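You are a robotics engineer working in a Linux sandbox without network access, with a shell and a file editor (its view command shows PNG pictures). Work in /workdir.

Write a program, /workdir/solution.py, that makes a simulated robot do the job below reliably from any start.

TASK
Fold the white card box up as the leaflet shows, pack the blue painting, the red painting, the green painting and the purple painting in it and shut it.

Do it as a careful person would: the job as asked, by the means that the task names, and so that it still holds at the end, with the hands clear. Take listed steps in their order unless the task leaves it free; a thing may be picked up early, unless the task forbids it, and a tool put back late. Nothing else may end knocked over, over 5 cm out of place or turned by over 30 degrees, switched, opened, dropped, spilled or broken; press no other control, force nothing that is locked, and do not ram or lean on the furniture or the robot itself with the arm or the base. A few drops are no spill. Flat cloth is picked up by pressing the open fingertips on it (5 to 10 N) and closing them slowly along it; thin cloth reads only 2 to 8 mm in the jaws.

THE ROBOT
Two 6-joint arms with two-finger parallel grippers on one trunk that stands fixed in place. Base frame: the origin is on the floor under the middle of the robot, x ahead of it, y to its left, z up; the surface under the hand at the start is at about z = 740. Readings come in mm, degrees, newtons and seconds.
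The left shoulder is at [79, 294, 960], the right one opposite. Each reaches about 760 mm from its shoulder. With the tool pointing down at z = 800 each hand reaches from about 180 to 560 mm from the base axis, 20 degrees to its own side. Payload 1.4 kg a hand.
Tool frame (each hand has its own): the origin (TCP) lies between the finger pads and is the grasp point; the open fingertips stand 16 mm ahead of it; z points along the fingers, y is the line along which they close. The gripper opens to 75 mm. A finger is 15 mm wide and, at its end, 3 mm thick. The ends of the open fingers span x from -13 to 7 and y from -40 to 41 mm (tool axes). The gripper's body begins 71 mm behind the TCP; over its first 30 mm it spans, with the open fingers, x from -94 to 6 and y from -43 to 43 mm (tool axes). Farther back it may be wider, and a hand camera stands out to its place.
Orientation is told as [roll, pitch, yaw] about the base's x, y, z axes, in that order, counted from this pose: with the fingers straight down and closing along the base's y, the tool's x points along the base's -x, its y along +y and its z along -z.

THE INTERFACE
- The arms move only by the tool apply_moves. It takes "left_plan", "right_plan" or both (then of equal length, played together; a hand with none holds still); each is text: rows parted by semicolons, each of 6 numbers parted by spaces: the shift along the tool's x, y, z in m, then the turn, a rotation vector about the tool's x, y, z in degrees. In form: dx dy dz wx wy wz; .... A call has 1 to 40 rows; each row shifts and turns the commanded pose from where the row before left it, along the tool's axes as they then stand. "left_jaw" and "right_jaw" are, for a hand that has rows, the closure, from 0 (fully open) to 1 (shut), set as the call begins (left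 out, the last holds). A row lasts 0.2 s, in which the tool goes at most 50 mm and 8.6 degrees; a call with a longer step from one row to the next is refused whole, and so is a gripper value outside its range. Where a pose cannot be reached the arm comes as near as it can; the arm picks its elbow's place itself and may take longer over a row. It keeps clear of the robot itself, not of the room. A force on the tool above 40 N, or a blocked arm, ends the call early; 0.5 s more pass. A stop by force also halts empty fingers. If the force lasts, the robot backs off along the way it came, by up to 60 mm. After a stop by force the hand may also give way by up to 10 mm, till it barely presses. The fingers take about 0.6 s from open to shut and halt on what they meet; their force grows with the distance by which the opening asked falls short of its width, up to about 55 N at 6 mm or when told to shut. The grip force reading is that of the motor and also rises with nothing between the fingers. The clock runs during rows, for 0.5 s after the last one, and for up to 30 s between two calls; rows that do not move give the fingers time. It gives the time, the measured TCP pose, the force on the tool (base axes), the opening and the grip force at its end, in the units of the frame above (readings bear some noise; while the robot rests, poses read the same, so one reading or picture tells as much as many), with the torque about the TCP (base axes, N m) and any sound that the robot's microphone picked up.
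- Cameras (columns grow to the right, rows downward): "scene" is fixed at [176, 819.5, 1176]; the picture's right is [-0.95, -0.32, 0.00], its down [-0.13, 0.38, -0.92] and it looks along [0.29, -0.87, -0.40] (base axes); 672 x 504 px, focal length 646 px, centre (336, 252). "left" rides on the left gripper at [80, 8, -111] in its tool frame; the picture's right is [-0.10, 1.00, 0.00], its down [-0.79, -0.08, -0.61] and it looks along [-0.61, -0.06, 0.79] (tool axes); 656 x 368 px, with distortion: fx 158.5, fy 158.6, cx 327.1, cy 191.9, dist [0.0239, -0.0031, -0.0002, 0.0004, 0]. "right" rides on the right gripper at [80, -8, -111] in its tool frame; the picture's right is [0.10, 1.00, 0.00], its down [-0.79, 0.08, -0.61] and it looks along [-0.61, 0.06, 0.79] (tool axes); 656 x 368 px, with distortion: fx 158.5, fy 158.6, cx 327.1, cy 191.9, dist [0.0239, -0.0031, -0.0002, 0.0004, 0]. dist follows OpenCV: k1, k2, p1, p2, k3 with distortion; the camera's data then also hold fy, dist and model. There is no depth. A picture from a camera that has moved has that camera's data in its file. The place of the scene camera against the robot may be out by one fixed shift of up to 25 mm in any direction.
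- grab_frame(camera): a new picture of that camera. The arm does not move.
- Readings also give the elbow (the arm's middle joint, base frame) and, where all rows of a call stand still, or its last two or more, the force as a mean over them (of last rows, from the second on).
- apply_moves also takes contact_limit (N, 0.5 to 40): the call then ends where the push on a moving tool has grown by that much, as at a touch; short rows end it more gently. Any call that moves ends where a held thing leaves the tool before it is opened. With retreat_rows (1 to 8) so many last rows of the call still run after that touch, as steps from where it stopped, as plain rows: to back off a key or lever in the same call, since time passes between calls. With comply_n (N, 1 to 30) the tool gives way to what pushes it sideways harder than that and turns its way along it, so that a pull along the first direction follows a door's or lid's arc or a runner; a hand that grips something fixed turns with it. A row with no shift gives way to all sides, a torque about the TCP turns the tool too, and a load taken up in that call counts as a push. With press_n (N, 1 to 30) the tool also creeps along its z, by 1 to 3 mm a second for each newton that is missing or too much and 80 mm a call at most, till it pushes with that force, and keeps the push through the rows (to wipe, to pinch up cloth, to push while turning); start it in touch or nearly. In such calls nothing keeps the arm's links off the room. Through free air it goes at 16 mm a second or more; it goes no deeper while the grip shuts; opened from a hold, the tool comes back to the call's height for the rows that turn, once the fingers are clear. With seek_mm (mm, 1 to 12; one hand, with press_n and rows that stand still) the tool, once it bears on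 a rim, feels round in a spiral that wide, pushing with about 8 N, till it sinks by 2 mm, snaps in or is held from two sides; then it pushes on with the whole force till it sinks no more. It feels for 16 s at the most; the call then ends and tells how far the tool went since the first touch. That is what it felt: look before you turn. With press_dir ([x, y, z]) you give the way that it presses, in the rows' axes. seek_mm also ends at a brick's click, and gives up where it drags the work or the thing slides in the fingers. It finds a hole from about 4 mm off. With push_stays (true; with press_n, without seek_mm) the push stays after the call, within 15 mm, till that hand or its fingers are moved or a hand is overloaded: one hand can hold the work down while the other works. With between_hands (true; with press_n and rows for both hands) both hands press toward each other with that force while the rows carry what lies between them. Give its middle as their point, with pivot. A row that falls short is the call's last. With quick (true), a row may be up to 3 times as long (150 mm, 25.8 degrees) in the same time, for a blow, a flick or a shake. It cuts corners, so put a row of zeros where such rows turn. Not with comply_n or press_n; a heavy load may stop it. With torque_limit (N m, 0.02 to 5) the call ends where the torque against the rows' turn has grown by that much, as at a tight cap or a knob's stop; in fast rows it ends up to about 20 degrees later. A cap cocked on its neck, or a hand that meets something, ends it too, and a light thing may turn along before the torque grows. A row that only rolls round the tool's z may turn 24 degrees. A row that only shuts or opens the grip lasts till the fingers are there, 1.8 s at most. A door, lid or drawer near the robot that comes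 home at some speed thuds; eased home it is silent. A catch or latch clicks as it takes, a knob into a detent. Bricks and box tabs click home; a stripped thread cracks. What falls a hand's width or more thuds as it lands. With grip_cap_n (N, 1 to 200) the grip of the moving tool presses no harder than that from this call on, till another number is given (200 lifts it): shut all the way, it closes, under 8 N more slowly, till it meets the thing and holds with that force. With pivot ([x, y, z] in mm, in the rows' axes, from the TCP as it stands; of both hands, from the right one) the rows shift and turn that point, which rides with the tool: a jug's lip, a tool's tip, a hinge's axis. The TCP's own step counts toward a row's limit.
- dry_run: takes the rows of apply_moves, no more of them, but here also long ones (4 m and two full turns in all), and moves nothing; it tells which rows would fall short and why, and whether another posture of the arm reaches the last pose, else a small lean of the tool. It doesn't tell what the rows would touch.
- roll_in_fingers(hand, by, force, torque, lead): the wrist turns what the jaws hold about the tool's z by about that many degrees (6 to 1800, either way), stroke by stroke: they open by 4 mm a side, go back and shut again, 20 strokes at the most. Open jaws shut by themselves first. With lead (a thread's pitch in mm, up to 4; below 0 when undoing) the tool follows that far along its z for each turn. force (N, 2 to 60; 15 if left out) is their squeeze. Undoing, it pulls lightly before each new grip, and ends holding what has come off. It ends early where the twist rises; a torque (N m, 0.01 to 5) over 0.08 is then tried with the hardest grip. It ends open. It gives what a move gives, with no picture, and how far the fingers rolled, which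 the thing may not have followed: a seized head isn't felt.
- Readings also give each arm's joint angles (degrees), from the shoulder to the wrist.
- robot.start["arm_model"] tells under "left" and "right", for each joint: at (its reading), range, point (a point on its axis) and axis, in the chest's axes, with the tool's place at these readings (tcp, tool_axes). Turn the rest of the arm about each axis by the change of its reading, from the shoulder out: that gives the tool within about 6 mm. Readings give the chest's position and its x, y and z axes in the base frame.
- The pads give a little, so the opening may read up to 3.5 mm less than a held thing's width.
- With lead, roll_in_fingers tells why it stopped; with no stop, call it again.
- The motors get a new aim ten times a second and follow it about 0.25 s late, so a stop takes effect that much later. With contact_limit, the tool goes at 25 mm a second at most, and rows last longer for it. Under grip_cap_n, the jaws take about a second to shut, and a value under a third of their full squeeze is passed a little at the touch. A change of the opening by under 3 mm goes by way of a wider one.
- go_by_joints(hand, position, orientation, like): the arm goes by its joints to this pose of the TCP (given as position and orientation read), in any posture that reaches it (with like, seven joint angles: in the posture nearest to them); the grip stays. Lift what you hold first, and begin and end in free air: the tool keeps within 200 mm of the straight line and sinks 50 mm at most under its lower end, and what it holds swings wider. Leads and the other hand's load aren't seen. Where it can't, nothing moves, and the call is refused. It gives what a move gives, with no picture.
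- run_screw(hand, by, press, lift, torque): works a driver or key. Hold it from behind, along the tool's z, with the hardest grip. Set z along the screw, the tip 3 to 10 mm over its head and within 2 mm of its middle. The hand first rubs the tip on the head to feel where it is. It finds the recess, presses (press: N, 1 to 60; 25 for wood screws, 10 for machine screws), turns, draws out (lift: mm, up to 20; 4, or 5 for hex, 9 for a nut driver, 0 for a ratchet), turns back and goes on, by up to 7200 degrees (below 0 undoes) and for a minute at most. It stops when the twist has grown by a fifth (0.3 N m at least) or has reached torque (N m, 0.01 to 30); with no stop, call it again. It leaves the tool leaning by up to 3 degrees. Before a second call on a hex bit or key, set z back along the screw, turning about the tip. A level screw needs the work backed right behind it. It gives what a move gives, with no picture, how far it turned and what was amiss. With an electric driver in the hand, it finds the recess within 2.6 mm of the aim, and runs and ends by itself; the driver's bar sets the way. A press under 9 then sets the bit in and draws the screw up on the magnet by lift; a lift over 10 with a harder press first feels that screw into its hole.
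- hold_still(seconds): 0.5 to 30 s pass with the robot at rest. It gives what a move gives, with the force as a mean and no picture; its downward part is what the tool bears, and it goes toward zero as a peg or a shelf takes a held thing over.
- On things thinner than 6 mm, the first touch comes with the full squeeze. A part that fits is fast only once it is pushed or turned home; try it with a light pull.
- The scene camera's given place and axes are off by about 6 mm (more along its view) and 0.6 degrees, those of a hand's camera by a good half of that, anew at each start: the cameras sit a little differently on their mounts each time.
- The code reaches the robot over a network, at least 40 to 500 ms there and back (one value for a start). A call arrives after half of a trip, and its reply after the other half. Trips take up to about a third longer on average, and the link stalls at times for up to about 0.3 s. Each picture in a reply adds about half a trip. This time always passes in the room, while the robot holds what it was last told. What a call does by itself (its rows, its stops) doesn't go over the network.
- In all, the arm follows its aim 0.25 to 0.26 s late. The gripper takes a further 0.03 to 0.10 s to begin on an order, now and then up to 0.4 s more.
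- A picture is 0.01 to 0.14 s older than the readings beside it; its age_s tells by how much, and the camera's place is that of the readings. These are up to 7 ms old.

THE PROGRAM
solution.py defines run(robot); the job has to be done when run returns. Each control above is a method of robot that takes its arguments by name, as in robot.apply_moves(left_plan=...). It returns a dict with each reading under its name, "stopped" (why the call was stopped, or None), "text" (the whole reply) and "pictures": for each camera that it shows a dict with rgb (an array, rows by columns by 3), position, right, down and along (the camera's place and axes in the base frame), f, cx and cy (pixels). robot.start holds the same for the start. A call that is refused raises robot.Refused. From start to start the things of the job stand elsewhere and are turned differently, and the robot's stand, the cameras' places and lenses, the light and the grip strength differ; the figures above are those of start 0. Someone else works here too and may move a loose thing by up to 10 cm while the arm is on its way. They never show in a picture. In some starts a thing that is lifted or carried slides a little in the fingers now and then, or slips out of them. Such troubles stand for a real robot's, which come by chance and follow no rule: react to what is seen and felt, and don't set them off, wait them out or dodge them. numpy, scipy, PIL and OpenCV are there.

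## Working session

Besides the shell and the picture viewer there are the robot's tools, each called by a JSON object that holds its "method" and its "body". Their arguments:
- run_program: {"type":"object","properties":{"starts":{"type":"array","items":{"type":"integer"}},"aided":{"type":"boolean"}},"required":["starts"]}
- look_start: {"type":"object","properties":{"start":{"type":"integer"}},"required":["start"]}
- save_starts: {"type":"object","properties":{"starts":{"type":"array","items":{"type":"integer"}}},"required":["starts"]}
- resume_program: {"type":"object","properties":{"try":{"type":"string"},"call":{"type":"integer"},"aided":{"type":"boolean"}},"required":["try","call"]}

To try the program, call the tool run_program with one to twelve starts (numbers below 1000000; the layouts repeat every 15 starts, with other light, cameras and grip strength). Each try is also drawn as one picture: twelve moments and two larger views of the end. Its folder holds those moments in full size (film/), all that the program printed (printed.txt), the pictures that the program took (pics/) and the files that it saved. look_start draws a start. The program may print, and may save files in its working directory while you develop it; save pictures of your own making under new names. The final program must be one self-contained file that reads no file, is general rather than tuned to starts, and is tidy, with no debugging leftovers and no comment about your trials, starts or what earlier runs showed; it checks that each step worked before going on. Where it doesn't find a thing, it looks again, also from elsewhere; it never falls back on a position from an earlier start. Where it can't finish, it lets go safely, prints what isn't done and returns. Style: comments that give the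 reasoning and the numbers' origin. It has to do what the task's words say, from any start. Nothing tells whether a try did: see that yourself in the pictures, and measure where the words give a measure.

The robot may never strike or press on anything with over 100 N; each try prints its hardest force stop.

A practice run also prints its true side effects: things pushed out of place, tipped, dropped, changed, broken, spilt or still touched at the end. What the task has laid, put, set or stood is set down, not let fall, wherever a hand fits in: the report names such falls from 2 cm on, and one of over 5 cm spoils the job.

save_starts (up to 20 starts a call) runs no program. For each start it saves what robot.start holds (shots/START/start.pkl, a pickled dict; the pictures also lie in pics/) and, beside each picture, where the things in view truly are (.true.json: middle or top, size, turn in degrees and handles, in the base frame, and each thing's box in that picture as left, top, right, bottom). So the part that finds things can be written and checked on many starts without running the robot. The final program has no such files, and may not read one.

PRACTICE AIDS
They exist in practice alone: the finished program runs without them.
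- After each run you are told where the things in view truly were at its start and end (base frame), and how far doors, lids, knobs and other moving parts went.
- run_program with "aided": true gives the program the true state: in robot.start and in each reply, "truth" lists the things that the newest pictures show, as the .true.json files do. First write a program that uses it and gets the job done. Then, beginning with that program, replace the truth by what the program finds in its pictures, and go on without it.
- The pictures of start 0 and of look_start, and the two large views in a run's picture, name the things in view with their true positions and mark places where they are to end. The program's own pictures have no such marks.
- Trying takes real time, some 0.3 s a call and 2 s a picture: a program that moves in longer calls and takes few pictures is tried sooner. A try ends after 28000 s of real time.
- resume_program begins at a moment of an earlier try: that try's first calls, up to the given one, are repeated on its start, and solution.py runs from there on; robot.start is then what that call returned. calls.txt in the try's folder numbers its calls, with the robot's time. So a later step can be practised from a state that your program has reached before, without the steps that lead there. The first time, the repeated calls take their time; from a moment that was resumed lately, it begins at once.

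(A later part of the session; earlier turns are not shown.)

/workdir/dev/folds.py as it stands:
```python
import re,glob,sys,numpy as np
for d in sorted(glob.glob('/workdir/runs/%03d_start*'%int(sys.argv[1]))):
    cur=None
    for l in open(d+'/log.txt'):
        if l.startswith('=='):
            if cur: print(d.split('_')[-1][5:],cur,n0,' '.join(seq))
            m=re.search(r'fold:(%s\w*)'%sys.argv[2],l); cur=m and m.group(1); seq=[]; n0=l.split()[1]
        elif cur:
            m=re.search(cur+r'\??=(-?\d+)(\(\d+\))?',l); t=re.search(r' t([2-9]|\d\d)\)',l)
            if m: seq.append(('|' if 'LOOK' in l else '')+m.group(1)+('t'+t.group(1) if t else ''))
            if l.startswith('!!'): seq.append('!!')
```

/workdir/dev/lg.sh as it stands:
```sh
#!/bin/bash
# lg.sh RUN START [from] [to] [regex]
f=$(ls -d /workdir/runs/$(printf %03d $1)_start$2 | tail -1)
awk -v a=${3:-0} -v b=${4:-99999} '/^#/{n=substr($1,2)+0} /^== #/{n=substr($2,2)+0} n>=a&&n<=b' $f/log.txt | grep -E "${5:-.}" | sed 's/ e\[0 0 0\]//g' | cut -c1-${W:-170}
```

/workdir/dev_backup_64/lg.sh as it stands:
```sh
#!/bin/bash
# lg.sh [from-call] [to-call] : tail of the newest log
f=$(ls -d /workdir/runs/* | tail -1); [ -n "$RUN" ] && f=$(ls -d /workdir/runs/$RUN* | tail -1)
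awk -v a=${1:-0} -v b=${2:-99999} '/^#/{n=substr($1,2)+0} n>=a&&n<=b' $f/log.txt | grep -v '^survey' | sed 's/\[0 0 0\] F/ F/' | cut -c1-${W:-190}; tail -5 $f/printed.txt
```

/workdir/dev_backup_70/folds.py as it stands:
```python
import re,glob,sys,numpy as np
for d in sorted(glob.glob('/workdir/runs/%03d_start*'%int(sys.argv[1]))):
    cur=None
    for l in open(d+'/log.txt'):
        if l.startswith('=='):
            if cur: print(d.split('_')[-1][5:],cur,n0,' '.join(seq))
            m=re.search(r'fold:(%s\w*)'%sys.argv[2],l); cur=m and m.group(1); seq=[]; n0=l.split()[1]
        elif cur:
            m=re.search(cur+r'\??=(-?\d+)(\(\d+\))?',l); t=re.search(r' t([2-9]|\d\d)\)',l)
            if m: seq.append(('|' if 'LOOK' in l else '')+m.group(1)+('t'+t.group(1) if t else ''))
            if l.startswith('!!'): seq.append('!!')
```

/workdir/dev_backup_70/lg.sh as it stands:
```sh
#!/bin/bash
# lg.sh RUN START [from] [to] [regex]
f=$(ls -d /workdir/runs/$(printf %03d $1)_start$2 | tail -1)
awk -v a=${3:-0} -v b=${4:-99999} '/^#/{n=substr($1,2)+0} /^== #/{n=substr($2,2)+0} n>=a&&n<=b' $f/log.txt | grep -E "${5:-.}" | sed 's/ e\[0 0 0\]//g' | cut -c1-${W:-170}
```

```bash
cd /workdir/dev; cat p_see.py; python3 folds.py 71 side | awk '{print $1,$2,$(NF-4),$(NF-3),$(NF-2),$(NF-1),$NF}' | head -50
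```

```text
# ---------------------------------------------------------------- the box

CARD = 3.0


def _panels():
    """name: (parent, point on the crease, axis that folds it up, outline, which outline edges are cut)."""
    def both(half, cuts):
        return half + [(-x, y) for x, y in half[::-1]], cuts
    table = {
        'floor': (None, None, None, *both([(91.5, -69), (91.5, 69)], '0000')),
        'front': ('floor', (0, -69), -X, *both([(93.2, -112.2), (93.2, -75), (91.5, -69)], '100010')),
        'top': ('front', (0, -112.2), -X, *both([(89, -118.7), (89, -112.2)], '0000')),
        'inner': ('top', (0, -118.7), -X, *both([(32, -160.3), (35, -163.2), (66.5, -163.2), (69, -160.3), (86, -160.3), (89, -118.7)], '010110110101')),
        'back': ('floor', (0, 69), X, *both([(91.5, 69), (91.5, 112.3)], '1010')),
        'lid': ('back', (0, 112.3), X, *both([(87, 112.3), (87, 240)], '0000')),
        'flap': ('lid', (0, 240), X, *both([(82.5, 240), (70.6, 275.7)], '1110')),
    }
    right = {
        'side': ('floor', (91.5, 0), -Y, [(91.5, -65.7), (134.6, -65.7), (134.6, 65.7), (91.5, 65.7)], '0100'),
        'ear': ('side', (0, -65.7), -X, [(94.8, -122), (122.7, -122), (132.7, -101.7), (132.7, -65.7), (94.8, -65.7)], '11101'),
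        'heel': ('side', (0, 65.7), X, [(94.8, 65.7), (132.7, 65.7), (132.7, 96.4), (122.7, 116.6), (94.8, 116.6)], '01111'),
        'wing': ('lid', (87, 0), -Y, [(87, 118.5), (94, 119.5), (98.5, 122.2), (110.4, 135.2), (122.2, 157), (122.2, 220.6), (87, 234.4)], '0011110'),
    }
    for name, (parent, point, axis, outline, cuts) in right.items():
        table[name + 'R'] = (parent + 'R' * (parent == 'side'), point, axis, outline, cuts)
        table[name + 'L'] = (parent + 'L' * (parent == 'side'), (-point[0], point[1]), axis * [1, -1, 1],
                             [(-x, y) for x, y in outline[::-1]], cuts[-2::-1] + cuts[-1])
    return table


PANELS = _panels()
NAMES = list(PANELS)
CREASES = NAMES[1:]
SLOTS = [[(s * 50.3 - 18.3, -64.9), (s * 50.3 - 18.3, -60.3), (s * 50.3 + 18.3, -60.3), (s * 50.3 + 18.3, -64.9)] for s in (1, -1)]


def _edge_samples(step=5.0):
    """Points along the cut edges and the creases: panel, flat place, direction, and whether the edge is cut."""
    rows = []
    loops = [(k, PANELS[n][3], PANELS[n][4]) for k, n in enumerate(NAMES)] + [(0, slot, '1111') for slot in SLOTS]
    for k, outline, cuts in loops:
        _, point, axis = PANELS[NAMES[k]][:3]
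        for a, b, cut in zip(np.array(outline, float), np.roll(outline, -1, 0), cuts):
            length = np.linalg.norm(b - a)
            if cut == '1' or (k and np.allclose((np.array([a, b]) - point) @ axis[1::-1], 0)):
                n = max(1, int((length - 4) / step))
                d = (b - a) / length
                rows += [(k, *(a + b) / 2 + d * step * (i - (n - 1) / 2), *d, cut == '1') for i in range(n)]
    rows = np.array(rows)
    return rows[:, 0].astype(int), rows[:, 1:3], rows[:, 3:5], rows[:, 5] > 0


def _borders():
    """Each panel's convex hull as eight half planes (x, y, offset), negative inside."""
    out = np.tile([0.0, 0.0, -1.0], (len(NAMES), 8, 1))
    for k, name in enumerate(NAMES):
        planes = ConvexHull(PANELS[name][3]).equations
        out[k, :len(planes)] = planes
    return out


def _rim(name):
    """A panel's outline in pieces so short that the lens leaves them straight."""
    outline = np.array(PANELS[name][3], float)
    P = np.vstack([np.linspace(a, b, 1 + int(np.linalg.norm(b - a) / 20), endpoint=False) for a, b in zip(outline, np.roll(outline, -1, 0))])
    return np.c_[P, np.full(len(P), CARD / 2)]


def lineage(name):
    return [name] + (lineage(PANELS[name][0]) if PANELS[name][0] else [])


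EDGE_PANEL, EDGE_POINT, EDGE_ALONG, EDGE_CUT = _edge_samples()
BORDERS, RIMS = _borders(), [_rim(name) for name in NAMES]
PARENT = np.array([NAMES.index(PANELS[name][0] or name) for name in NAMES])
MOVES = np.array([[crease in lineage(name) for crease in NAMES] for name in NAMES])


def frames(angles):
    """For each panel the move that takes its flat coordinates to its folded place in the floor's frame."""
    out = {'floor': np.eye(4)}
    for name in CREASES:
        parent, point, axis = PANELS[name][:3]
        out[name] = out[parent] @ about(axis, angles.get(name, 0.0), [*point, CARD / 2])
    return out


def placed(B, angles):
    return B @ np.array(list(frames(angles).values()))


def yaw_of(B):
    return np.degrees(np.arctan2(B[1, 0], B[0, 0]))


def flat_pose(x, y, yaw):
    return tf(rot(Z, yaw), [x, y, TABLE])


def slid(B, step):
    """The pose moved over the bench by (x, y, yaw)."""
    return tf(rot(Z, step[2]) @ B[:3, :3], B[:3, 3] + [step[0], step[1], 0])


# ---------------------------------------------------------------- pictures

BENCH = np.array([1.0, 0.84, 0.61])


class View:
    """One picture, with its lens and the best known pose of its camera.

    `tint` is the bench's colour in this camera; `hands` are the grippers' poses and openings, which tell their black from shadow.
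    """

    def __init__(self, picture, tint=None, pose=None, hands=None):
        axes = np.array([picture['right'], picture['down'], picture['along']], float).T
        self.pose = tf(Ro.from_matrix(axes).as_matrix(), picture['position']) if pose is None else pose
        self.f = np.array([picture['f'], picture.get('fy', picture['f'])], float)
        self.centre = np.array([picture['cx'], picture['cy']], float)
        self.dist = np.array(picture.get('dist', np.zeros(5)), float)
        rgb = np.asarray(picture['rgb'], np.float32)
        self.level = float(np.percentile(rgb[..., 2], 97))
        black = (rgb.max(2) < max(45, 0.36 * self.level)).astype(np.uint8)
        if hands:
            near = np.zeros_like(black)
            for T, gap in hands:
                for part in hand_parts(gap):
                    P = ap(T, part)
                    P = P[ap(inv(self.pose), P)[:, 2] > 15]
                    if len(P):
                        cv2.fillConvexPoly(near, cv2.convexHull(self.project(P).astype(np.int32)), 1)
            black &= cv2.dilate(near, np.ones((13, 13), np.uint8))
        self.black = cv2.dilate(cv2.morphologyEx(black, cv2.MORPH_OPEN, np.ones((3, 3) if hands else (9, 9), np.uint8)), np.ones((5, 5), np.uint8))
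        if tint is None:
            P = level_grid((470, 0), (210, 400), 10, TABLE)
            colours = self.sample(rgb, self.project(P), 0)[self.shows(P)]
            tint = np.median(colours / (colours[:, :1] + 1), 0)
        self.tint = tint
        self.rgb = rgb * (BENCH / tint).astype(np.float32)
        self.blue = cv2.GaussianBlur(rgb[..., 2], (0, 0), 0.6)
        soft = cv2.GaussianBlur(self.rgb, (0, 0), 0.8) + 3
        self.pale = np.minimum(soft[..., 2] / soft[..., 0], 1.0)
        card = np.clip((self.pale - 0.76) / 0.1, -1, 1) * (self.black == 0) * (soft.min(2) > 0.4 * soft.max(2))
        card = cv2.resize(card.astype(np.float32), None, fx=1 / 3, fy=1 / 3, interpolation=cv2.INTER_AREA)
        P = self.on_level(3 * np.indices(card.shape)[::-1].reshape(2, -1).T + 1, TABLE).reshape(*card.shape, 3)
        self.card = np.where((np.abs(P[..., 0] - 470) < 280) & (np.abs(P[..., 1]) < 480), card, np.minimum(card, 0))

    def project(self, P, pose=None):
        Pc = ap(inv(self.pose if pose is None else pose), P)
        z = np.maximum(Pc[..., 2], np.hypot(Pc[..., 0], Pc[..., 1]) / 4 + 1e-6)
        x, y = Pc[..., 0] / z, Pc[..., 1] / z
        k1, k2, p1, p2, k3 = self.dist
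        r = np.minimum(x * x + y * y, 7.0)
        g = 1 + r * (k1 + r * (k2 + r * k3))
        return np.stack([x * g + 2 * p1 * x * y + p2 * (r + 2 * x * x), y * g + p1 * (r + 2 * y * y) + 2 * p2 * x * y], -1) * self.f + self.centre

    def rays(self, uv):
        K = np.array([[self.f[0], 0, self.centre[0]], [0, self.f[1], self.centre[1]], [0, 0, 1]])
        xy = cv2.undistortPoints(np.asarray(uv, float).reshape(-1, 1, 2), K, self.dist).reshape(-1, 2)
        return np.c_[xy, np.ones(len(xy))]

    def on_level(self, uv, height):
        """Where these pixels' rays meet a level plane; far away if they don't."""
        d = self.rays(uv) @ self.pose[:3, :3].T
        return self.pose[:3, 3] + d * (self.pose[2, 3] - height) / np.maximum(-d[:, 2:], 1e-3)

    def sample(self, image, uv, outside=np.nan):
        uv = uv.astype(np.float32)
        return cv2.remap(image, uv[..., 0], uv[..., 1], cv2.INTER_LINEAR, borderMode=cv2.BORDER_CONSTANT, borderValue=(outside,) * 3)

    def shows(self, P):
        return self.sample(self.black, self.project(P), 1) == 0


def level_grid(middle, half, scale, height):
    """Points on a level plane: rows run along the base's x, columns along its y."""
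    u, v = (np.arange(-h, h + 1e-6, scale) for h in half)
    return np.stack(np.broadcast_arrays(middle[0] + u[:, None], middle[1] + v[None], height), -1)


def visible_edges(view, pose, F, panels):
    """The samples of these panels that a camera at `pose` should see as an edge: panel, point, pixel, outward normal in the picture, and kind.

    A face that looks up or into the box is white, and ends where the light falls (kind 0). A face that looks at the bench is
    as brown as the bench: there the outline counts, which is a rise of light beyond a dark cut edge (1) or else a step either way (2).
    A crease counts where it is an outline, with both its panels on one side of the line of sight and neither seen nearly edge on,
    and as a ridge between a lit level face and an upright one.
    """
    index = np.flatnonzero(panels[EDGE_PANEL])
    k, cut, eye = EDGE_PANEL[index], EDGE_CUT[index], pose[:3, 3]
    G, flat_out = F[k], EDGE_ALONG[index, ::-1] * [1, -1]
    P = np.einsum('kij,kj->ki', G[:, :3, :2], EDGE_POINT[index]) + G[:, :3, 2] * CARD / 2 + G[:, :3, 3]
    along, out, parent_out = (np.einsum('kij,kj->ki', M[:, :3, :2], d) for M, d in ((G, EDGE_ALONG[index]), (G, flat_out), (F[PARENT[k]], flat_out)))
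    sight = eye - P
    across = np.cross(along, sight)
    across /= np.linalg.norm(across, axis=1)[:, None] + 1e-9
    a, b = (across * out).sum(1), (across * parent_out).sum(1)
    across *= np.sign(a)[:, None]
    side = np.sign((sight * G[:, :3, 2]).sum(1))
    face, strip = G[:, :3, 2] * side[:, None], (sight * out).sum(1) > 0
    kind = np.where(cut & (face[:, 2] > -0.35 * side), 0, np.where(cut & strip, 1, 2))
    ridge = ~cut & (a * b > 0) & (side < 0) & (np.abs(G[:, 2, 2] - F[PARENT[k], 2, 2]) > 0.6) & (np.minimum(G[:, 2, 2], F[PARENT[k], 2, 2]) < -0.6)
    corner = np.where(ridge[:, None], 0.85 * (G[:, :3, 2] + F[PARENT[k], :3, 2]), across)
    P = P + CARD / 2 * np.where(cut[:, None], face * np.where(kind == 1, -1, 1)[:, None], corner * np.where(ridge, -1, 1)[:, None])
    keep = np.where(cut, np.abs(a) > 0.08, ((a * b < 0) | ridge) & (np.abs(a) > 0.25 * (P[:, 2] < TABLE + 6)))
    keep &= view.shows(ap(view.pose @ inv(pose), P)[None])[0]
    k, cut, P, along, across, kind = (values[keep] for values in (k, cut, P, along, across, kind))
    Q, e = ((points[None] - F[:, None, :3, 3]) @ F[:, :3, :3] - CARD / 2 * Z for points in (P, eye[None]))
    t = Q[..., 2] / (Q[..., 2] - e[..., 2] + 1e-9)
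    hit = Q[..., :2] + t[..., None] * (e - Q)[..., :2]
    covered = (t > 0) & (t < 1) & ((hit @ BORDERS[..., :2].transpose(0, 2, 1) + BORDERS[:, None, :, 2]).max(2) < 1.0)
    covered[k, np.arange(len(k))] = False
    covered[PARENT[k], np.arange(len(k))] &= cut
    free = ~covered.any(0)
    uv, ahead, aside = view.project(np.array([P, P + 0.1 * along, P + 0.1 * across])[:, free], pose)
    normal = (ahead - uv)[:, ::-1] * [1, -1]
    normal *= (np.sign(((aside - uv) * normal).sum(1)) / (np.linalg.norm(normal, axis=1) + 1e-12))[:, None]
    return k[free], P[free], uv, normal, kind[free]


def edge_steps(view, uv, normal, kind, reach):
    """How much the picture looks like an edge of that kind, at half-pixel offsets out to `reach` across each sample."""
    s = np.arange(-reach - 1, reach + 1.01, 0.5)
    points = uv[:, None] + s[None, :, None] * normal[:, None]
    blue, pale = (sum(view.sample(image, points + d * normal[:, None, ::-1] * [1, -1]) for d in (-2, 0, 2)) / 3 for image in (view.blue, view.pale))
    blue[view.sample(view.black, points, 1) > 0] = np.nan
    fall = (blue[:, :-4] - blue[:, 4:]) / (np.maximum(blue[:, :-4], blue[:, 4:]) + 0.25 * view.level)
    fade = 0.4 * np.maximum(pale[:, :-4] - pale[:, 4:], 0)
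    white = np.clip((pale[:, :-4] - 0.66) / 0.12, 0, 1) * (np.maximum(fall, -0.6 * fall * (pale[:, 4:] > 0.78)) + fade)
    return s[2:-2], np.nan_to_num(np.choose(kind[:, None], [white, -fall, np.abs(fall) + fade]))


def cover(view, F):
    """How much more card than bench is seen where the box shows white faces, in patches of 5 x 5 pixels."""
    mask, eye = np.zeros(view.card.shape, np.uint8), view.pose[:3, 3]
    rims = [ap(T, rim) for T, rim in zip(F, RIMS)]
    outlines = np.split(np.round((view.project(np.vstack(rims)) - 1) / 3 * 8).astype(np.int32), np.cumsum([len(rim) for rim in RIMS])[:-1])
    side = np.sign(((eye - F[:, :3, 3]) * F[:, :3, 2]).sum(1))
    for k in np.argsort([(rim[:, 2].max() > TABLE + 12) * 1000 - np.linalg.norm(rim.mean(0) - eye) for rim in rims]):
        cv2.fillPoly(mask, [outlines[k]], int(side[k] * (F[k, 2, 2] + 0.35) > 0), shift=3)
    return float(view.card[mask > 0].sum()) * 9 / 25


def agreement(views, cameras, F, panels, reach):
    """Edge samples of these panels that the pictures bear out, less those that they don't, plus a share of the covered card."""
    total = 0.0
    for view, pose in zip(views, cameras):
        uv, normal, kind = visible_edges(view, pose, F, panels)[2:]
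        total += 0.3 * cover(view, F)
        if len(uv):
            total += (np.clip(edge_steps(view, uv, normal, kind, reach)[1].max(1) / 0.16, 0, 1) - 0.55).sum()
    return total


def nudge(C, x):
    """The pose turned about its own origin by x[:3] degrees and shifted by x[3:6] mm."""
    return tf(cv2.Rodrigues(np.radians(x[:3]))[0] @ C[:3, :3], C[:3, 3] + x[3:6])


class Fit:
    """The box's place, its creases and the cameras' poses, drawn to the edges in some pictures by robust least squares.

    `box` (mm, degrees), `creases` (name: degrees) and `camera` (degrees, mm) give how far each may be off; panels of `skip` are left out.
    Afterwards hits and samples count each panel's edge samples that were found and looked for, and spread tells how well each crease is known.
    """

    def __init__(self, views, B, angles, creases, box=(8, 3), camera=(0.25, 0.8), skip=(), reaches=(10, 6, 3, 2, 2)):
        prior = np.r_[box[0], box[0], box[1], [creases.get(name, 0) for name in CREASES], np.tile(np.repeat(camera, 3), len(views))]
        prior, n = np.diag(1 / (prior ** 2 + 1e-6)), 3 + len(CREASES)
        panels, x, H = ~MOVES[:, [NAMES.index(name) for name in skip]].any(1), np.zeros(len(prior)), prior
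        for reach in (*reaches, None):
            self.B, self.angles = slid(B, x), {name: angles.get(name, 0.0) + d for name, d in zip(CREASES, x[3:])}
            self.cameras = [nudge(view.pose, d) for view, d in zip(views, x[n:].reshape(-1, 6))]
            k, miss, J = (np.concatenate(part) for part in zip(*(self.measure(views, i, panels, reach or 2) for i in range(len(views)))))
            found, step = np.isfinite(miss), np.zeros(len(x))
            for _ in range(6 if reach else 0):
                w = 1 / (1 + ((miss + J @ step)[found] / (reach / 4)) ** 2) ** 2 / 0.9 ** 2
                H = J[found].T @ (J[found] * w[:, None]) + prior
                step = -np.linalg.solve(H, J[found].T @ (w * miss[found]) + prior @ x)
            x = x + step
        self.hits, self.samples = (dict(zip(NAMES, np.bincount(some, minlength=len(NAMES)))) for some in (k[np.abs(miss) < 1.0], k))
        spread = np.sqrt(np.diag(np.linalg.inv(H)))
        self.spread, self.doubt = dict(zip(CREASES, spread[3:])), max(spread[0], spread[1], 2 * spread[2])
        self.found = sum(self.hits.values())
        self.missed, self.share = len(k) - self.found, self.found / (len(k) + 1e-9)

    def shows(self, name, expected):
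        """Whether the edges that hang on this crease were found, and tell its angle. Fewer will do if they bear out what was expected."""
        hits, samples = (sum(counts[panel] for panel in NAMES if name in lineage(panel)) for counts in (self.hits, self.samples))
        return hits >= 4 and hits > (0.35 if abs(self.angles[name] - expected) < 4.5 else 0.55) * samples and self.spread[name] < 2.7

    def measure(self, views, i, panels, reach):
        """For each edge sample in one picture: its panel, how many pixels the model lies beyond the edge, and how that changes with each unknown."""
        view, pose, F = views[i], self.cameras[i], placed(self.B, self.angles)
        k, P, uv, normal, kind = visible_edges(view, pose, F, panels)
        J = np.zeros((len(k), 3 + len(CREASES) + 6 * len(views)))
        if not len(k):
            return k, np.zeros(0), J
        s, step = edge_steps(view, uv, normal, kind, reach)
        rows = np.arange(len(k))
        j = np.clip((np.minimum(step, 0.35) * (1 - 0.5 * (s / reach) ** 2) + 0.2 * step).argmax(1), 1, len(s) - 2)
        j = np.clip(j + np.sign(step[rows, j + 1] - step[rows, j - 1]).astype(int) * (np.maximum(step[rows, j + 1], step[rows, j - 1]) > step[rows, j]), 1, len(s) - 2)
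        a, b, c = step[rows, j - 1], step[rows, j], step[rows, j + 1]
        miss = np.where(b > 0.07, -s[j] - 0.25 * np.clip((a - c) / (a - 2 * b + c - 1e-9), -2, 2), np.nan)
        g = ((view.project(P + 0.01 * np.eye(3)[:, None], pose) - uv) * normal).sum(2).T / 0.01

        def turning(point):
            return np.radians(np.cross(P - point, g))
        J[:, :2], J[:, 2] = g[:, :2], turning(self.B[:3, 3])[:, 2]
        for m, name in enumerate(CREASES, 1):
            J[:, 2 + m] = MOVES[k, m] * (turning(ap(F[m], [*PANELS[name][1], CARD / 2])) @ F[m, :3, :3] @ PANELS[name][2])
        J[:, 3 + len(CREASES) + 6 * i:][:, :6] = -np.c_[turning(pose[:3, 3]), g]
        return k, miss, J


STRIDES = [np.array(d) for d in sorted(itertools.product((0, 1, -1), repeat=3), key=np.count_nonzero) if np.count_nonzero(d) < 3]


def climb(score, x, sizes, turn):
    """Hill climbing over (x, y, yaw) in ever shorter strides; `turn` degrees count as one millimetre."""
    for size in sizes:
        for _ in range(6):
            x, last = max((x + size * d * [1, 1, turn] for d in STRIDES), key=score), x
            if np.allclose(x, last):
                break
    return x


def search_box(views, B, angles):
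    """Places near B at which the box's outline covers most card. A loose thing may have been moved by 10 cm."""
    F = placed(np.eye(4), angles)

    def score(x):
        return sum(cover(view, slid(B, x) @ F) for view in views)
    grid = itertools.product(range(-120, 121, 40), range(-120, 121, 40), range(-36, 37, 18))
    return [slid(B, climb(score, x, (16, 8, 4, 2), 0.45)) for x in sorted(grid, key=score)[-4:]]


def scan(views, fit, angles, names):
    """The angles with the named creases set as the pictures bear out best; the expected ones win a near tie."""
    panels, step = MOVES[:, [NAMES.index(name) for name in names]].any(1), 3 * len(names)
    options = [{**angles, **dict(zip(names, values))} for values in itertools.product(*(np.arange(*SPANS.get(name, (0, 125)), step) for name in names))]
    return max([angles] + options, key=lambda option: agreement(views, fit.cameras, placed(fit.B, option), panels, 1 + step / 6) + 3 * (option is angles))


# No crease rests beyond 125 degrees; only the ears can also be bent the wrong way.
SPANS = {'inner': (0, 140), **dict.fromkeys(('earR', 'earL', 'heelR', 'heelL'), (-30, 125))}


def track(views, B, angles, unsure=(), fixed=()):
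    """The fit of the box near B. Each group in `unsure` names creases that may stand at any angle; `fixed` ones can't have moved."""
    creases = {name: 0.6 if name in fixed else 3 for name in CREASES}

    def settle(place):
        return Fit(views, place, angles, {name: spread / 3 for name, spread in creases.items()}, skip=[group[0] for group in unsure], reaches=(10, 8, 6, 4, 2, 2))

    def merit(fit):
        return fit.found - 0.8 * fit.missed + 0.3 * sum(cover(view, placed(fit.B, angles)) for view in views)
    fit = settle(B)
    if fit.share < 0.8 or fit.doubt > 2:
        fit = max([fit] + [settle(place) for place in search_box(views, B, angles)], key=merit)
        fit = max([fit] + [settle(slid(fit.B, 12 * d)) for d in STRIDES[1:] if not d[2]], key=merit)
    for group in unsure:
        angles = scan(views, fit, angles, group)
    return Fit(views, fit.B, angles, {**creases, **{name: 6 for group in unsure for name in group}}, reaches=(5, 3, 2, 2))


def fingertips(view, mount):
    """The pixel of each open finger's point, found as the apex of its dark outline against the card."""
    tips = []
    for guess in view.project(TIP_MARKS, mount):
        u, v = np.meshgrid(np.arange(-13, 13, 0.125), np.arange(-13, 16, 0.125))
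        patch = view.sample(view.blue, np.stack([u, v], -1) + guess)
        dark, light = np.percentile(patch, [4, 70])
        if light - dark < 0.3 * view.level:
            return None
        count, labels, stats, _ = cv2.connectedComponentsWithStats((patch < dark + 0.45 * (light - dark)).astype(np.uint8))
        rows, cols = np.nonzero(labels == 1 + stats[1:, cv2.CC_STAT_AREA].argmax())
        top = rows < rows.min() + 12
        if rows.min() == 0 or np.ptp(cols[top]) > 48:
            return None
        tips.append(guess + [u[0, 0] + cols[top].mean() / 8, v[0, 0] + rows.min() / 8])
    return np.array(tips)


TIP_MARKS = np.array([[6.0, -39.2, -2.1], [6.0, 39.2, -2.1]])


def match_blank(view, middle, span, yaws, scale):
    """The flat blank's best place near `middle`, by its white against the bench."""
    reach = 320
    P = level_grid(middle, (span + reach,) * 2, scale, TABLE + CARD)
    rgb, seen = view.sample(view.rgb, view.project(P), 0), view.shows(P)
    white = np.clip((rgb[..., 2] / (rgb[..., 0] + 1) - 0.77) / 0.08, -1, 1)
    white[(rgb.min(2) < 0.7 * rgb.max(2)) | (rgb[..., 2] < 0.4 * view.level)] = -1
    white = (white * seen).astype(np.float32)
    best = (-np.inf, None)
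    for yaw in yaws:
        R = rot(Z, yaw)[:2, :2]
        shape = np.zeros((int(2 * reach / scale) + 1,) * 2, np.uint8)
        for panel in PANELS.values():
            cv2.fillPoly(shape, [np.round((np.array(panel[3]) @ R.T + reach)[:, ::-1] / scale * 16).astype(np.int32)], 1, shift=4)
        band = np.ones((int(48 / scale) + 1,) * 2, np.uint8)
        template = 2.0 * shape - cv2.dilate(shape, band) - 0.6 * cv2.erode(shape, band)
        scores = cv2.matchTemplate(white, template.astype(np.float32), cv2.TM_CCORR) / np.abs(template).sum()
        _, score, _, (col, row) = cv2.minMaxLoc(scores)
        if score > best[0]:
            best = (score, flat_pose(middle[0] - span + row * scale, middle[1] - span + col * scale, yaw))
    return best[1]
15 sideR 138 144 147 82 |81
15 sideL 120 135 140 76 |74
15 sideR |79 82 61 65 |65
15 sideR #217 82 60 65 |65
16 sideR 128 139 145 81 |80
16 sideR 116 138 145 83 |82
16 sideL 135 142 146 82 |81
17 sideR 123 137 143 78 |77
17 sideR 135 144 148 84 |84
17 sideL 125 139 144 79 |78
17 sideL 114 137 144 82 |81
18 sideR 59 82 42 40 |38
18 sideR 146 148 150 86 |86
18 sideL 136 143 147 81 |80
18 sideL 138 146 150 86 |86
19 sideR 142 144 145 84 |84
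19 sideL 124 136 144 78 |78
19 sideL 139 144 149 85 |86
21 sideR 136 142 146 82 |82
21 sideL 136 143 148 83 |83
22 sideR 127 140 144 80 |79
22 sideR sideR #190 67 64 |63
22 sideR #205 80 67 64 |63
23 sideR 129 139 144 78 |78
23 sideR 137 144 148 84 |83
23 sideL 131 140 146 79 |78
23 sideL 138 146 151 86 |85
26 sideR 135 140 142 79 |78
26 sideR 132 143 147 84 |83
26 sideL 56 77 42 37 |37
26 sideL 139 144 148 82 |81
27 sideR 121 135 142 77 |76
27 sideR 133 143 147 83 |82
27 sideL 125 138 142 78 |77
27 sideL 132 142 145 83 |82
28 sideR 129 140 145 80 |79
28 sideR 138 146 150 87 |86
28 sideL 119 135 142 78 |78
28 sideL 134 142 146 84 |83
```

```bash
cd /workdir/dev; W=170 ./lg.sh 71 22 186 205 'fold|LOOK'; echo; W=170 ./lg.sh 71 27 150 176 'fold|LOOK'; for d in ../runs/071*; do grep -E "fold:side.*(earR|earL)=" $d/log.txt | grep -oE "(side|ear)[RL]=-?[0-9]+" | tr '\n' ' ' | sed 's/side/s/g; s/ear/e/g'; echo; done
```

```text
#186 fold:sideR r[100 -1 77] e[0 0 1] F[-1 -1 -1] w29 sideR=80 heelR=-8 earR=-8
#187 fold:sideR l[-50 1 24] e[-1 1 -1] F[1 0 -1] w0 
#188 fold:sideR l[-50 2 77] e[-1 2 1] F[-1 0 -1] w0 
#190 LOOK 412 0.93 d0.8 0.2s move 1.3 err [-8.3 -0.2] -0.2 sideR=79(80) earR=-2(-8)
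== #190 t340 cpu21 fold:sideR
#191 fold:sideR r[100 1 78] F[0 0 -1] w29 l[-49 1 68] e[0 1 1] F[0 -1 1] w0 
#193 LOOK 417 0.95 d0.8 0.1s move 0.2 err [-8.1 -0.3] -0.2
#194 fold:sideR l[-49 0 9] F[0 -1 1] w0 
#195 fold:sideR l[-48 -1 7] e[0 -1 1] F[0 1 24] w0 
#196 fold:sideR r[100 -2 37] e[1 -2 -1] F[0 -1 1] w29 
#197 fold:sideR r[52 7 52] e[-23 8 13] F[1 0 0] w29 
#198 fold:sideR r[68 -5 12] e[17 -5 -16] F[0 0 0] w29 sideR=67
#199 fold:sideR r[13 10 35] e[-35 10 11] F[0 0 0] w29 
#200 fold:sideR r[34 -1 13] e[-13 -1 -12] F[0 0 1] w29 
#201 fold:sideR r[98 -2 77] e[0 0 1] F[1 -2 -1] w29 sideR=64
#202 fold:sideR l[-50 0 26] e[-2 1 0] F[0 1 -1] w0 
#203 fold:sideR l[-50 1 76] e[-2 1 0] F[0 0 -1] w0 
#205 LOOK 432 0.96 d0.8 0.2s move 0.7 err [-8.6 -0.5] -0.2 sideR=63(64)
== #205 t370 cpu23 fold:sideR

#150 LOOK 386 0.91 d0.7 0.1s move 0.5 err [-14. -0.3] -0.8
== #150 t248 cpu15 fold:sideR
#151 fold:sideR r[131 0 58] F[-1 0 1] w30 l[-50 2 67] e[-1 0 0] F[-1 0 2] w0 
#153 LOOK 427 0.94 d0.8 0.1s move 2.4 err [-12.6 -1.7] -0.7
#154 fold:sideR l[-50 -1 10] e[0 1 1] F[-1 -1 1] w0 
#155 fold:sideR l[-49 0 4] e[0 2 -2] F[0 1 21] w0 
#156 fold:sideR r[131 -2 13] e[1 0 0] F[-1 -1 1] w30 
#157 fold:sideR r[132 -2 8] e[3 -1 0] F[0 0 6] w30 
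#158 fold:sideR r[112 -4 10] e[-7 -3 2] F[4 -1 2] w30 sideR=15
#159 fold:sideR r[103 -4 27] e[-13 -3 7] F[3 1 -5] w30 sideR=42
#160 fold:sideR r[96 -4 13] e[8 -3 -8] F[6 0 0] w30 
#161 fold:sideR r[85 -4 20] e[-1 -2 1] F[4 -1 -3] w30 sideR=61
#162 fold:sideR r[78 -4 16] e[1 -3 -2] F[5 -2 0] w30 sideR=82
#163 fold:sideR r[99 -3 19] e[2 0 -2] F[0 -1 0] w30 sideR=44
#164 fold:sideR r[115 0 30] e[0 1 2] F[0 2 -1] w30 sideR=40
#165 fold:sideR r[81 -1 41] e[-3 1 3] F[5 -1 -2] w30 sideR=83
#166 fold:sideR r[70 -1 40] e[-1 1 1] F[5 -4 2] w30 sideR=101
#167 fold:sideR r[58 -1 37] e[-1 1 0] F[4 -1 3] w30 sideR=121
#168 fold:sideR r[51 -1 32] e[1 0 3] F[4 -1 4] w30 earR=-1 sideR=135 front=0 heelR=-1
#169 fold:sideR r[47 -1 28] e[0 0 3] F[7 0 9] w30 earR=-15 sideR=142 heelR=-15
#170 fold:sideR r[99 -2 75] F[0 0 -1] w30 earR=-4 sideR=77 heelR=-4
#171 fold:sideR l[-49 1 27] e[1 3 1] F[1 1 -1] w0 
#172 fold:sideR l[-50 0 75] e[-1 1 -1] F[1 0 -1] w0 
#174 LOOK 386 0.92 d0.8 0.2s move 2.3 err [-13.6 0.1] -0.8 sideR=76(77)
== #174 t289 cpu16 fold:sideR
#175 fold:sideR r[102 1 78] e[1 2 1] F[0 0 -1] w30 l[-48 1 68] e[0 1 1] F[0 -1 1] w0 
sR=138 eR=-7 sR=144 eR=-21 sR=147 eR=-28 sR=82 eR=-11 sR=61 eR=-8 eL=-2 sL=135 eL=-12 sL=140 eL=-1 sL=76 
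eR=-9 sR=139 eR=-22 sR=145 eR=-9 sR=81 eR=-10 sR=138 eR=-24 sR=145 eR=-10 sR=83 eL=-1 sL=135 eL=-15 sL=142 eL=-26 sL=146 eL=-10 sL=82 
eR=-4 sR=137 eR=-18 sR=143 eR=-6 sR=78 eR=-20 sR=144 eR=-32 sR=148 eR=-15 sR=84 eL=-9 sL=139 eL=-21 sL=144 eL=-8 sL=79 eL=-22 sL=144 eL=-8 sL=82 
sR=138 eR=-7 sR=142 eR=-16 sR=144 eR=-21 sR=146 eR=-27 sR=148 eR=-32 sR=150 eR=-40 sR=86 eR=-19 eL=-3 sL=136 eL=-17 sL=143 eL=-28 sL=147 eL=-11 sL=81 eL=-26 sL=146 eL=-40 sL=150 eL=-20 sL=86 
sR=138 eR=-8 sR=141 eR=-14 sR=142 eR=-17 sR=144 eR=-20 sR=145 eR=-24 sR=84 eR=-9 sR=42 eR=-4 eL=-4 sL=136 eL=-19 sL=144 eL=-7 sL=78 sR=60 eR=-6 sR=36 eR=-3 eL=-11 sL=139 eL=-23 sL=144 eL=-37 sL=149 eL=-20 sL=85 sR=56 eR=-6 
eR=-2 sR=136 eR=-16 sR=142 eR=-27 sR=146 eR=-11 sR=82 eL=-4 sL=136 eL=-19 sL=143 eL=-30 sL=148 eL=-14 sL=83 
sR=140 eR=-10 sR=144 eR=-22 sR=80 eR=-8 
eR=-9 sR=139 eR=-21 sR=144 eR=-8 sR=78 eR=-21 sR=144 eR=-31 sR=148 eR=-13 sR=84 eL=-12 sL=140 eL=-25 sL=146 eL=-10 sL=79 eL=-26 sL=146 eL=-42 sL=151 eL=-22 sL=86 

eR=-1 sR=135 eR=-10 sR=140 eR=-17 sR=142 eR=-4 sR=79 eR=-18 sR=143 eR=-28 sR=147 eR=-11 sR=84 eL=-8 sL=139 eL=-22 sL=144 eL=-31 sL=148 eL=-14 sL=82 
eR=-1 sR=135 eR=-15 sR=142 eR=-4 sR=77 eR=-17 sR=143 eR=-28 sR=147 eR=-11 sR=83 sL=138 eL=-6 sL=142 eL=-17 sL=78 eL=-4 sL=142 eL=-16 sL=145 eL=-24 sL=83 eL=-9 
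sR=140 eR=-10 sR=145 eR=-22 sR=80 eR=-9 sR=146 eR=-25 sR=150 eR=-41 sR=87 eR=-25 eL=-1 sL=135 eL=-15 sL=142 eL=-4 sL=78 eL=-16 sL=142 eL=-26 sL=146 eL=-10 sL=84 
```

```bash
cd /workdir/dev; awk '/fold:sideL/{f=1} /DONE raise_sides/{exit} f' ../runs/071_start19/log.txt | sed 's/ e\[0 0 0\]//g' | grep -E "sideR|hold|==|LOOK" | cut -c1-170
```

```text
== #183 t310 cpu19 fold:sideL
 hold right [48 0 6] axis [-3. -3. -9.] x [-5. -8. 5.] walls 1 hardest 20 room 15
#186 LOOK 392 0.90 d0.8 0.1s move 4.0 err [-2.9 2.7] 0.4
#187 fold:sideL r[47 -1 28] e[-4 0 19] F[2 -2 6] w0 sideR=86
#188 fold:sideL r[60 2 7] e[9 3 1] F[1 0 24] w0 sideR=42 earR=-4 heelR=-4
#192 fold:sideL l[-101 -1 27] e[13 0 8] F[-5 2 -3] w30 sideL=40 sideR=43
#193 fold:sideL l[-95 0 16] e[-9 1 -5] F[-5 3 -1] w30 sideL=44 sideR=41
#194 fold:sideL l[-83 -1 18] e[1 1 -1] F[-4 0 -1] w30 sideL=61 sideR=40
#198 fold:sideL l[-79 -2 39] e[4 0 0] F[-4 -2 -2] w30 sideL=85 sideR=38
#204 fold:sideL r[55 0 21] e[4 3 -4] F[0 0 -1] w0 sideR=60 earR=-6 heelR=-6 box(464 75 741 y-105 t0)
#207 LOOK 281 0.69 d0.9 1.4s move 5.2 err [-4.5 3.8] 0.9 sideR?=81(60) sideL=78(78)
== #207 t354 cpu22 fold:sideL
 hold right [48 0 6] axis [-3. -3. -9.] x [-5. -8. 5.] walls 1 hardest 19 room 12
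#210 LOOK 317 0.75 d0.8 1.3s move 1.8 err [-3.5 3. ] 0.7 sideR?=78(60)
#211 fold:sideL r[48 -1 19] e[1 0 10] F[3 0 4] w0 sideR=58 box(464 77 741 y-105 t0)
#212 fold:sideL r[52 -2 8] e[5 0 2] F[1 1 23] w0 sideR=36 earR=-3 heelR=-3 box(466 83 741 y-105 t0)
#219 fold:sideL r[51 -1 22] e[3 0 -3] F[1 1 0] w0 sideR=56 earR=-6 heelR=-6
#222 LOOK 285 0.68 d0.9 1.2s move 9.3 err [-4. 3.8] 0.5 sideR?=78(56) sideL=86(85) earL?=-0(-20) heelR=-12(-6) heelL?=-6(-20)
```

```bash
cd /workdir/dev; for d in ../runs/071*; do awk -v s=${d##*start} '/^== #/{t=$5} /^ hold/{for(i=1;i<=NF;i++)if($i=="walls"){w=$(i+1);h=$(i+3);r=$(i+5)}; print t, s, w, h, r}' $d/log.txt; done | awk '{a[$1]=a[$1] " " $2 ":" $3 "/" $4 "/" $5} END{for(k in a) print k, a[k]}' | sort | cut -c1-420; cat mock.py
```

```text
crack:sideL  15:50/36/33 16:50/38/41 17:50/37/40 18:50/40/41 19:50/37/34 21:50/40/44 22:50/40/41 23:50/40/35 26:50/40/42 27:50/31/41 28:50/37/44
crack:sideR  15:50/34/25 15:50/34/24 16:50/34/36 17:50/29/39 17:50/29/39 18:50/40/43 18:50/40/43 19:50/25/41 19:50/27/45 21:50/40/43 21:50/40/43 22:50/31/27 22:50/31/27 23:50/39/45 23:50/38/45 26:50/35/42 26:50/35/42 27:50/28/47 27:50/28/46 28:50/31/34 28:50/31/34
crack:wingL  16:50/28/34 17:50/26/38 18:50/29/35 19:50/26/39 21:50/29/34 26:50/27/30 27:50/25/36
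crack:wingR  16:50/29/41 17:50/22/41 18:50/26/56 19:50/25/40 21:50/22/56 26:50/22/56 27:50/24/34
crease_roll  16:11/24/41 17:12/17/42 18:11/25/40 19:13/17/39 21:12/25/39 23:11/20/42 26:10/25/43 27:12/16/41 28:12/17/39
fold:flap  16:6/18/19 18:13/26/12 19:2/28/44 19:2/28/52 21:6/19/19 27:2/27/49
fold:sideL  15:0/18/30 16:9/18/49 17:19/18/42 17:19/18/42 18:6/27/33 18:8/28/56 19:1/20/15 19:1/19/12 21:4/34/37 23:4/22/36 23:6/27/58 26:10/22/57 26:10/22/57 27:3/36/40 27:4/24/38 28:10/31/34 28:10/31/34
fold:sideR  15:50/27/41 15:12/22/39 15:11/22/39 16:50/25/44 16:50/25/44 17:50/26/35 17:50/26/35 18:50/28/45 18:50/28/45 19:50/27/41 21:50/25/44 22:50/28/50 22:50/28/50 22:50/28/50 23:50/25/44 23:50/25/44 26:50/29/50 26:50/29/50 27:50/26/31 27:50/26/31 28:50/25/45 28:50/25/45
fold:wingL  16:9/25/45 17:8/19/37 17:8/18/37 17:8/19/37 18:8/26/42 19:3/27/12 19:9/24/34 19:8/24/36 21:8/23/41 26:7/23/41 26:10/22/41 26:7/23/42 27:2/25/17
fold:wingR  16:50/25/25 17:50/21/31 18:50/26/25 19:50/24/33 21:50/26/25 26:50/25/20 27:50/20/29
heave:flap  16:19/40/34 18:19/40/30 19:46/25/25 21:19/40/34 27:19/31/34
heave:front  16:10/23/31 17:10/19/37 18:12/22/31 19:9/23/36 21:10/20/35 23:11/19/33 26:11/21/35 27:10/17/37 28:11/25/38
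raise_back  16:3/40/42 18:4/40/41 19:3/40/16 21:4/40/41 27:4/40/41
roll_front  19:11/25/39 19:11/25/40 23:11/21/42 23:11/19/41 28:17/21/46 28:17/24/45
tuck:earL  16:50/40/39 17:20/35/22 18:50/40/43 18:50/40/43 19:43/40/43 19:42/40/43 21:50/38/44 21:50/38/43 23:50/40/42 23:50/40/41 26:50/38/44 26:50/38/44 27:50/38/46 28:50/38/45
tuck:earR  16:11/38/44 17:12/38/46 18:12/39/45 18:11/39/44 19:12/40/44 21:14/34/28 23:11/38/46 26:17/35/51 27:10/38/47 28:14/29/31 28:14/29/31
tuck:heelL  16:22/40/27 17:24/40/38 18:22/40/30 18:22/40/31 19:20/40/39 21:21/40/32 21:25/40/41 23:22/40/30 23:22/40/30 26:22/40/31 26:26/40/41 27:24/40/41 28:22/40/33
tuck:heelR  16:26/40/20 17:28/33/24 18:22/40/41 18:23/40/41 19:26/34/22 21:25/40/19 23:28/35/36 26:29/40/21 27:22/38/25 28:17/40/47 28:17/40/47
# offline: runs solution.py against a robot that lands exactly on its aim, with perfect eyes; prints the least clearances
import os,sys,pickle,glob,json,time,numpy as np
st=int(sys.argv[1]); os.makedirs('/tmp/mock%d'%st,exist_ok=True); os.chdir('/tmp/mock%d'%st)
G={'__name__':'sol'}; exec(compile(open('/workdir/solution.py').read(),'solution.py','exec'),G); globals().update({k:v for k,v in G.items() if k not in ('__name__',)})
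T={t['name']:t for f in glob.glob('/workdir/shots/%d/pics/*.true.json'%st) for t in json.load(open(f))['things']}
off=[float(v) for v in sys.argv[3:6]] or [0,0,0]
tp=lambda n: slid(flat_pose(*T[n]['centre'][:2],T[n]['yaw']),off if n[0]=='w' else [0,0,0])
class M:
    Refused=RuntimeError
    start=pickle.load(open('/workdir/shots/%d/start.pkl'%st,'rb')); w={'left':75,'right':75}; t=0
    def rep(s):
        rig=DEV['job'].rig; r={'time_s':s.t,'text':'time_s click','stopped':None,'pictures':s.start['pictures']}
        for h in HANDS:
            P=forward(h,rig[h].aim)[0]
            r[h+'_position']=P[:3,3]-TIP*P[:3,2]; r[h+'_orientation']=Ro.from_matrix(P[:3,:3]@DOWN).as_euler('xyz',degrees=True)
            r[h+'_wrist_force']=-rig[h].push[:3]; r[h+'_torque']=[0,0,0]; r[h+'_gripper_width']=max(s.w[h],46*DEV['tag'].startswith('shift'),10*DEV['tag'].startswith('roll'))
        return r
    def apply_moves(s,**k):
        s.t+=0.5+0.2*max(len(k.get(h+'_plan','').split(';')) for h in HANDS)
        for h in s.w:
            if h+'_jaw' in k: s.w[h]=75*(1-k[h+'_jaw'])
        return s.rep()
    def grab_frame(s,camera): return s.rep()
    def go_by_joints(s,**k): return s.rep()
DEV['mock']=True
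def look(job): job.unsure=[]; return True
Bench.look=look
def fake_survey(rig,B):
    for hand, postures in (('left', SURVEY), ('right', SURVEY), ('left', SURVEY[:1])):
        s, middle = SIGN[hand], ap(B, [0, 10, 0]); R = rot(Z, np.degrees(np.arctan2(*(middle - arm_base(hand))[1::-1])))
        rig.fly({other(hand): PARK[other(hand)]})
        for ahead, aside, height, turn, pitch, roll in postures: rig.fly({hand: rig.reachable(hand, tf(R, middle) @ tool([ahead, s * aside, height], s * turn, pitch, s * roll), PARK[other(hand)])})
def cal(job):
    DEV['tag']='cal'; job.B=tp('white card box'); fake_survey(job.rig,job.B); job.paintings={c:tp(c+' painting') for c in HUES}
Job.calibrate=cal
def sight(job,hand,colour,P,within): job.paintings[colour]=P; return P
Folder.sight=sight
if len(sys.argv)>2 and sys.argv[2]!='-': DEV['until']=sys.argv[2]
t=time.time(); G['run'](M())
bad=[(k,v) for k,v in DEV.get('min',{}).items() if os.environ.get('ALL') or v[0]<12 or v[1]<12 or v[2]<10 or v[3]<2 or v[4]<0]
print=_print
print('start',st,'sim %.0f cpu %.0f'%(DEV['t'],time.time()-t),'; '.join('%s h%.0f t%.0f tr%.0f j%.0f r%.0f'%(k,*v) for k,v in bad))
```

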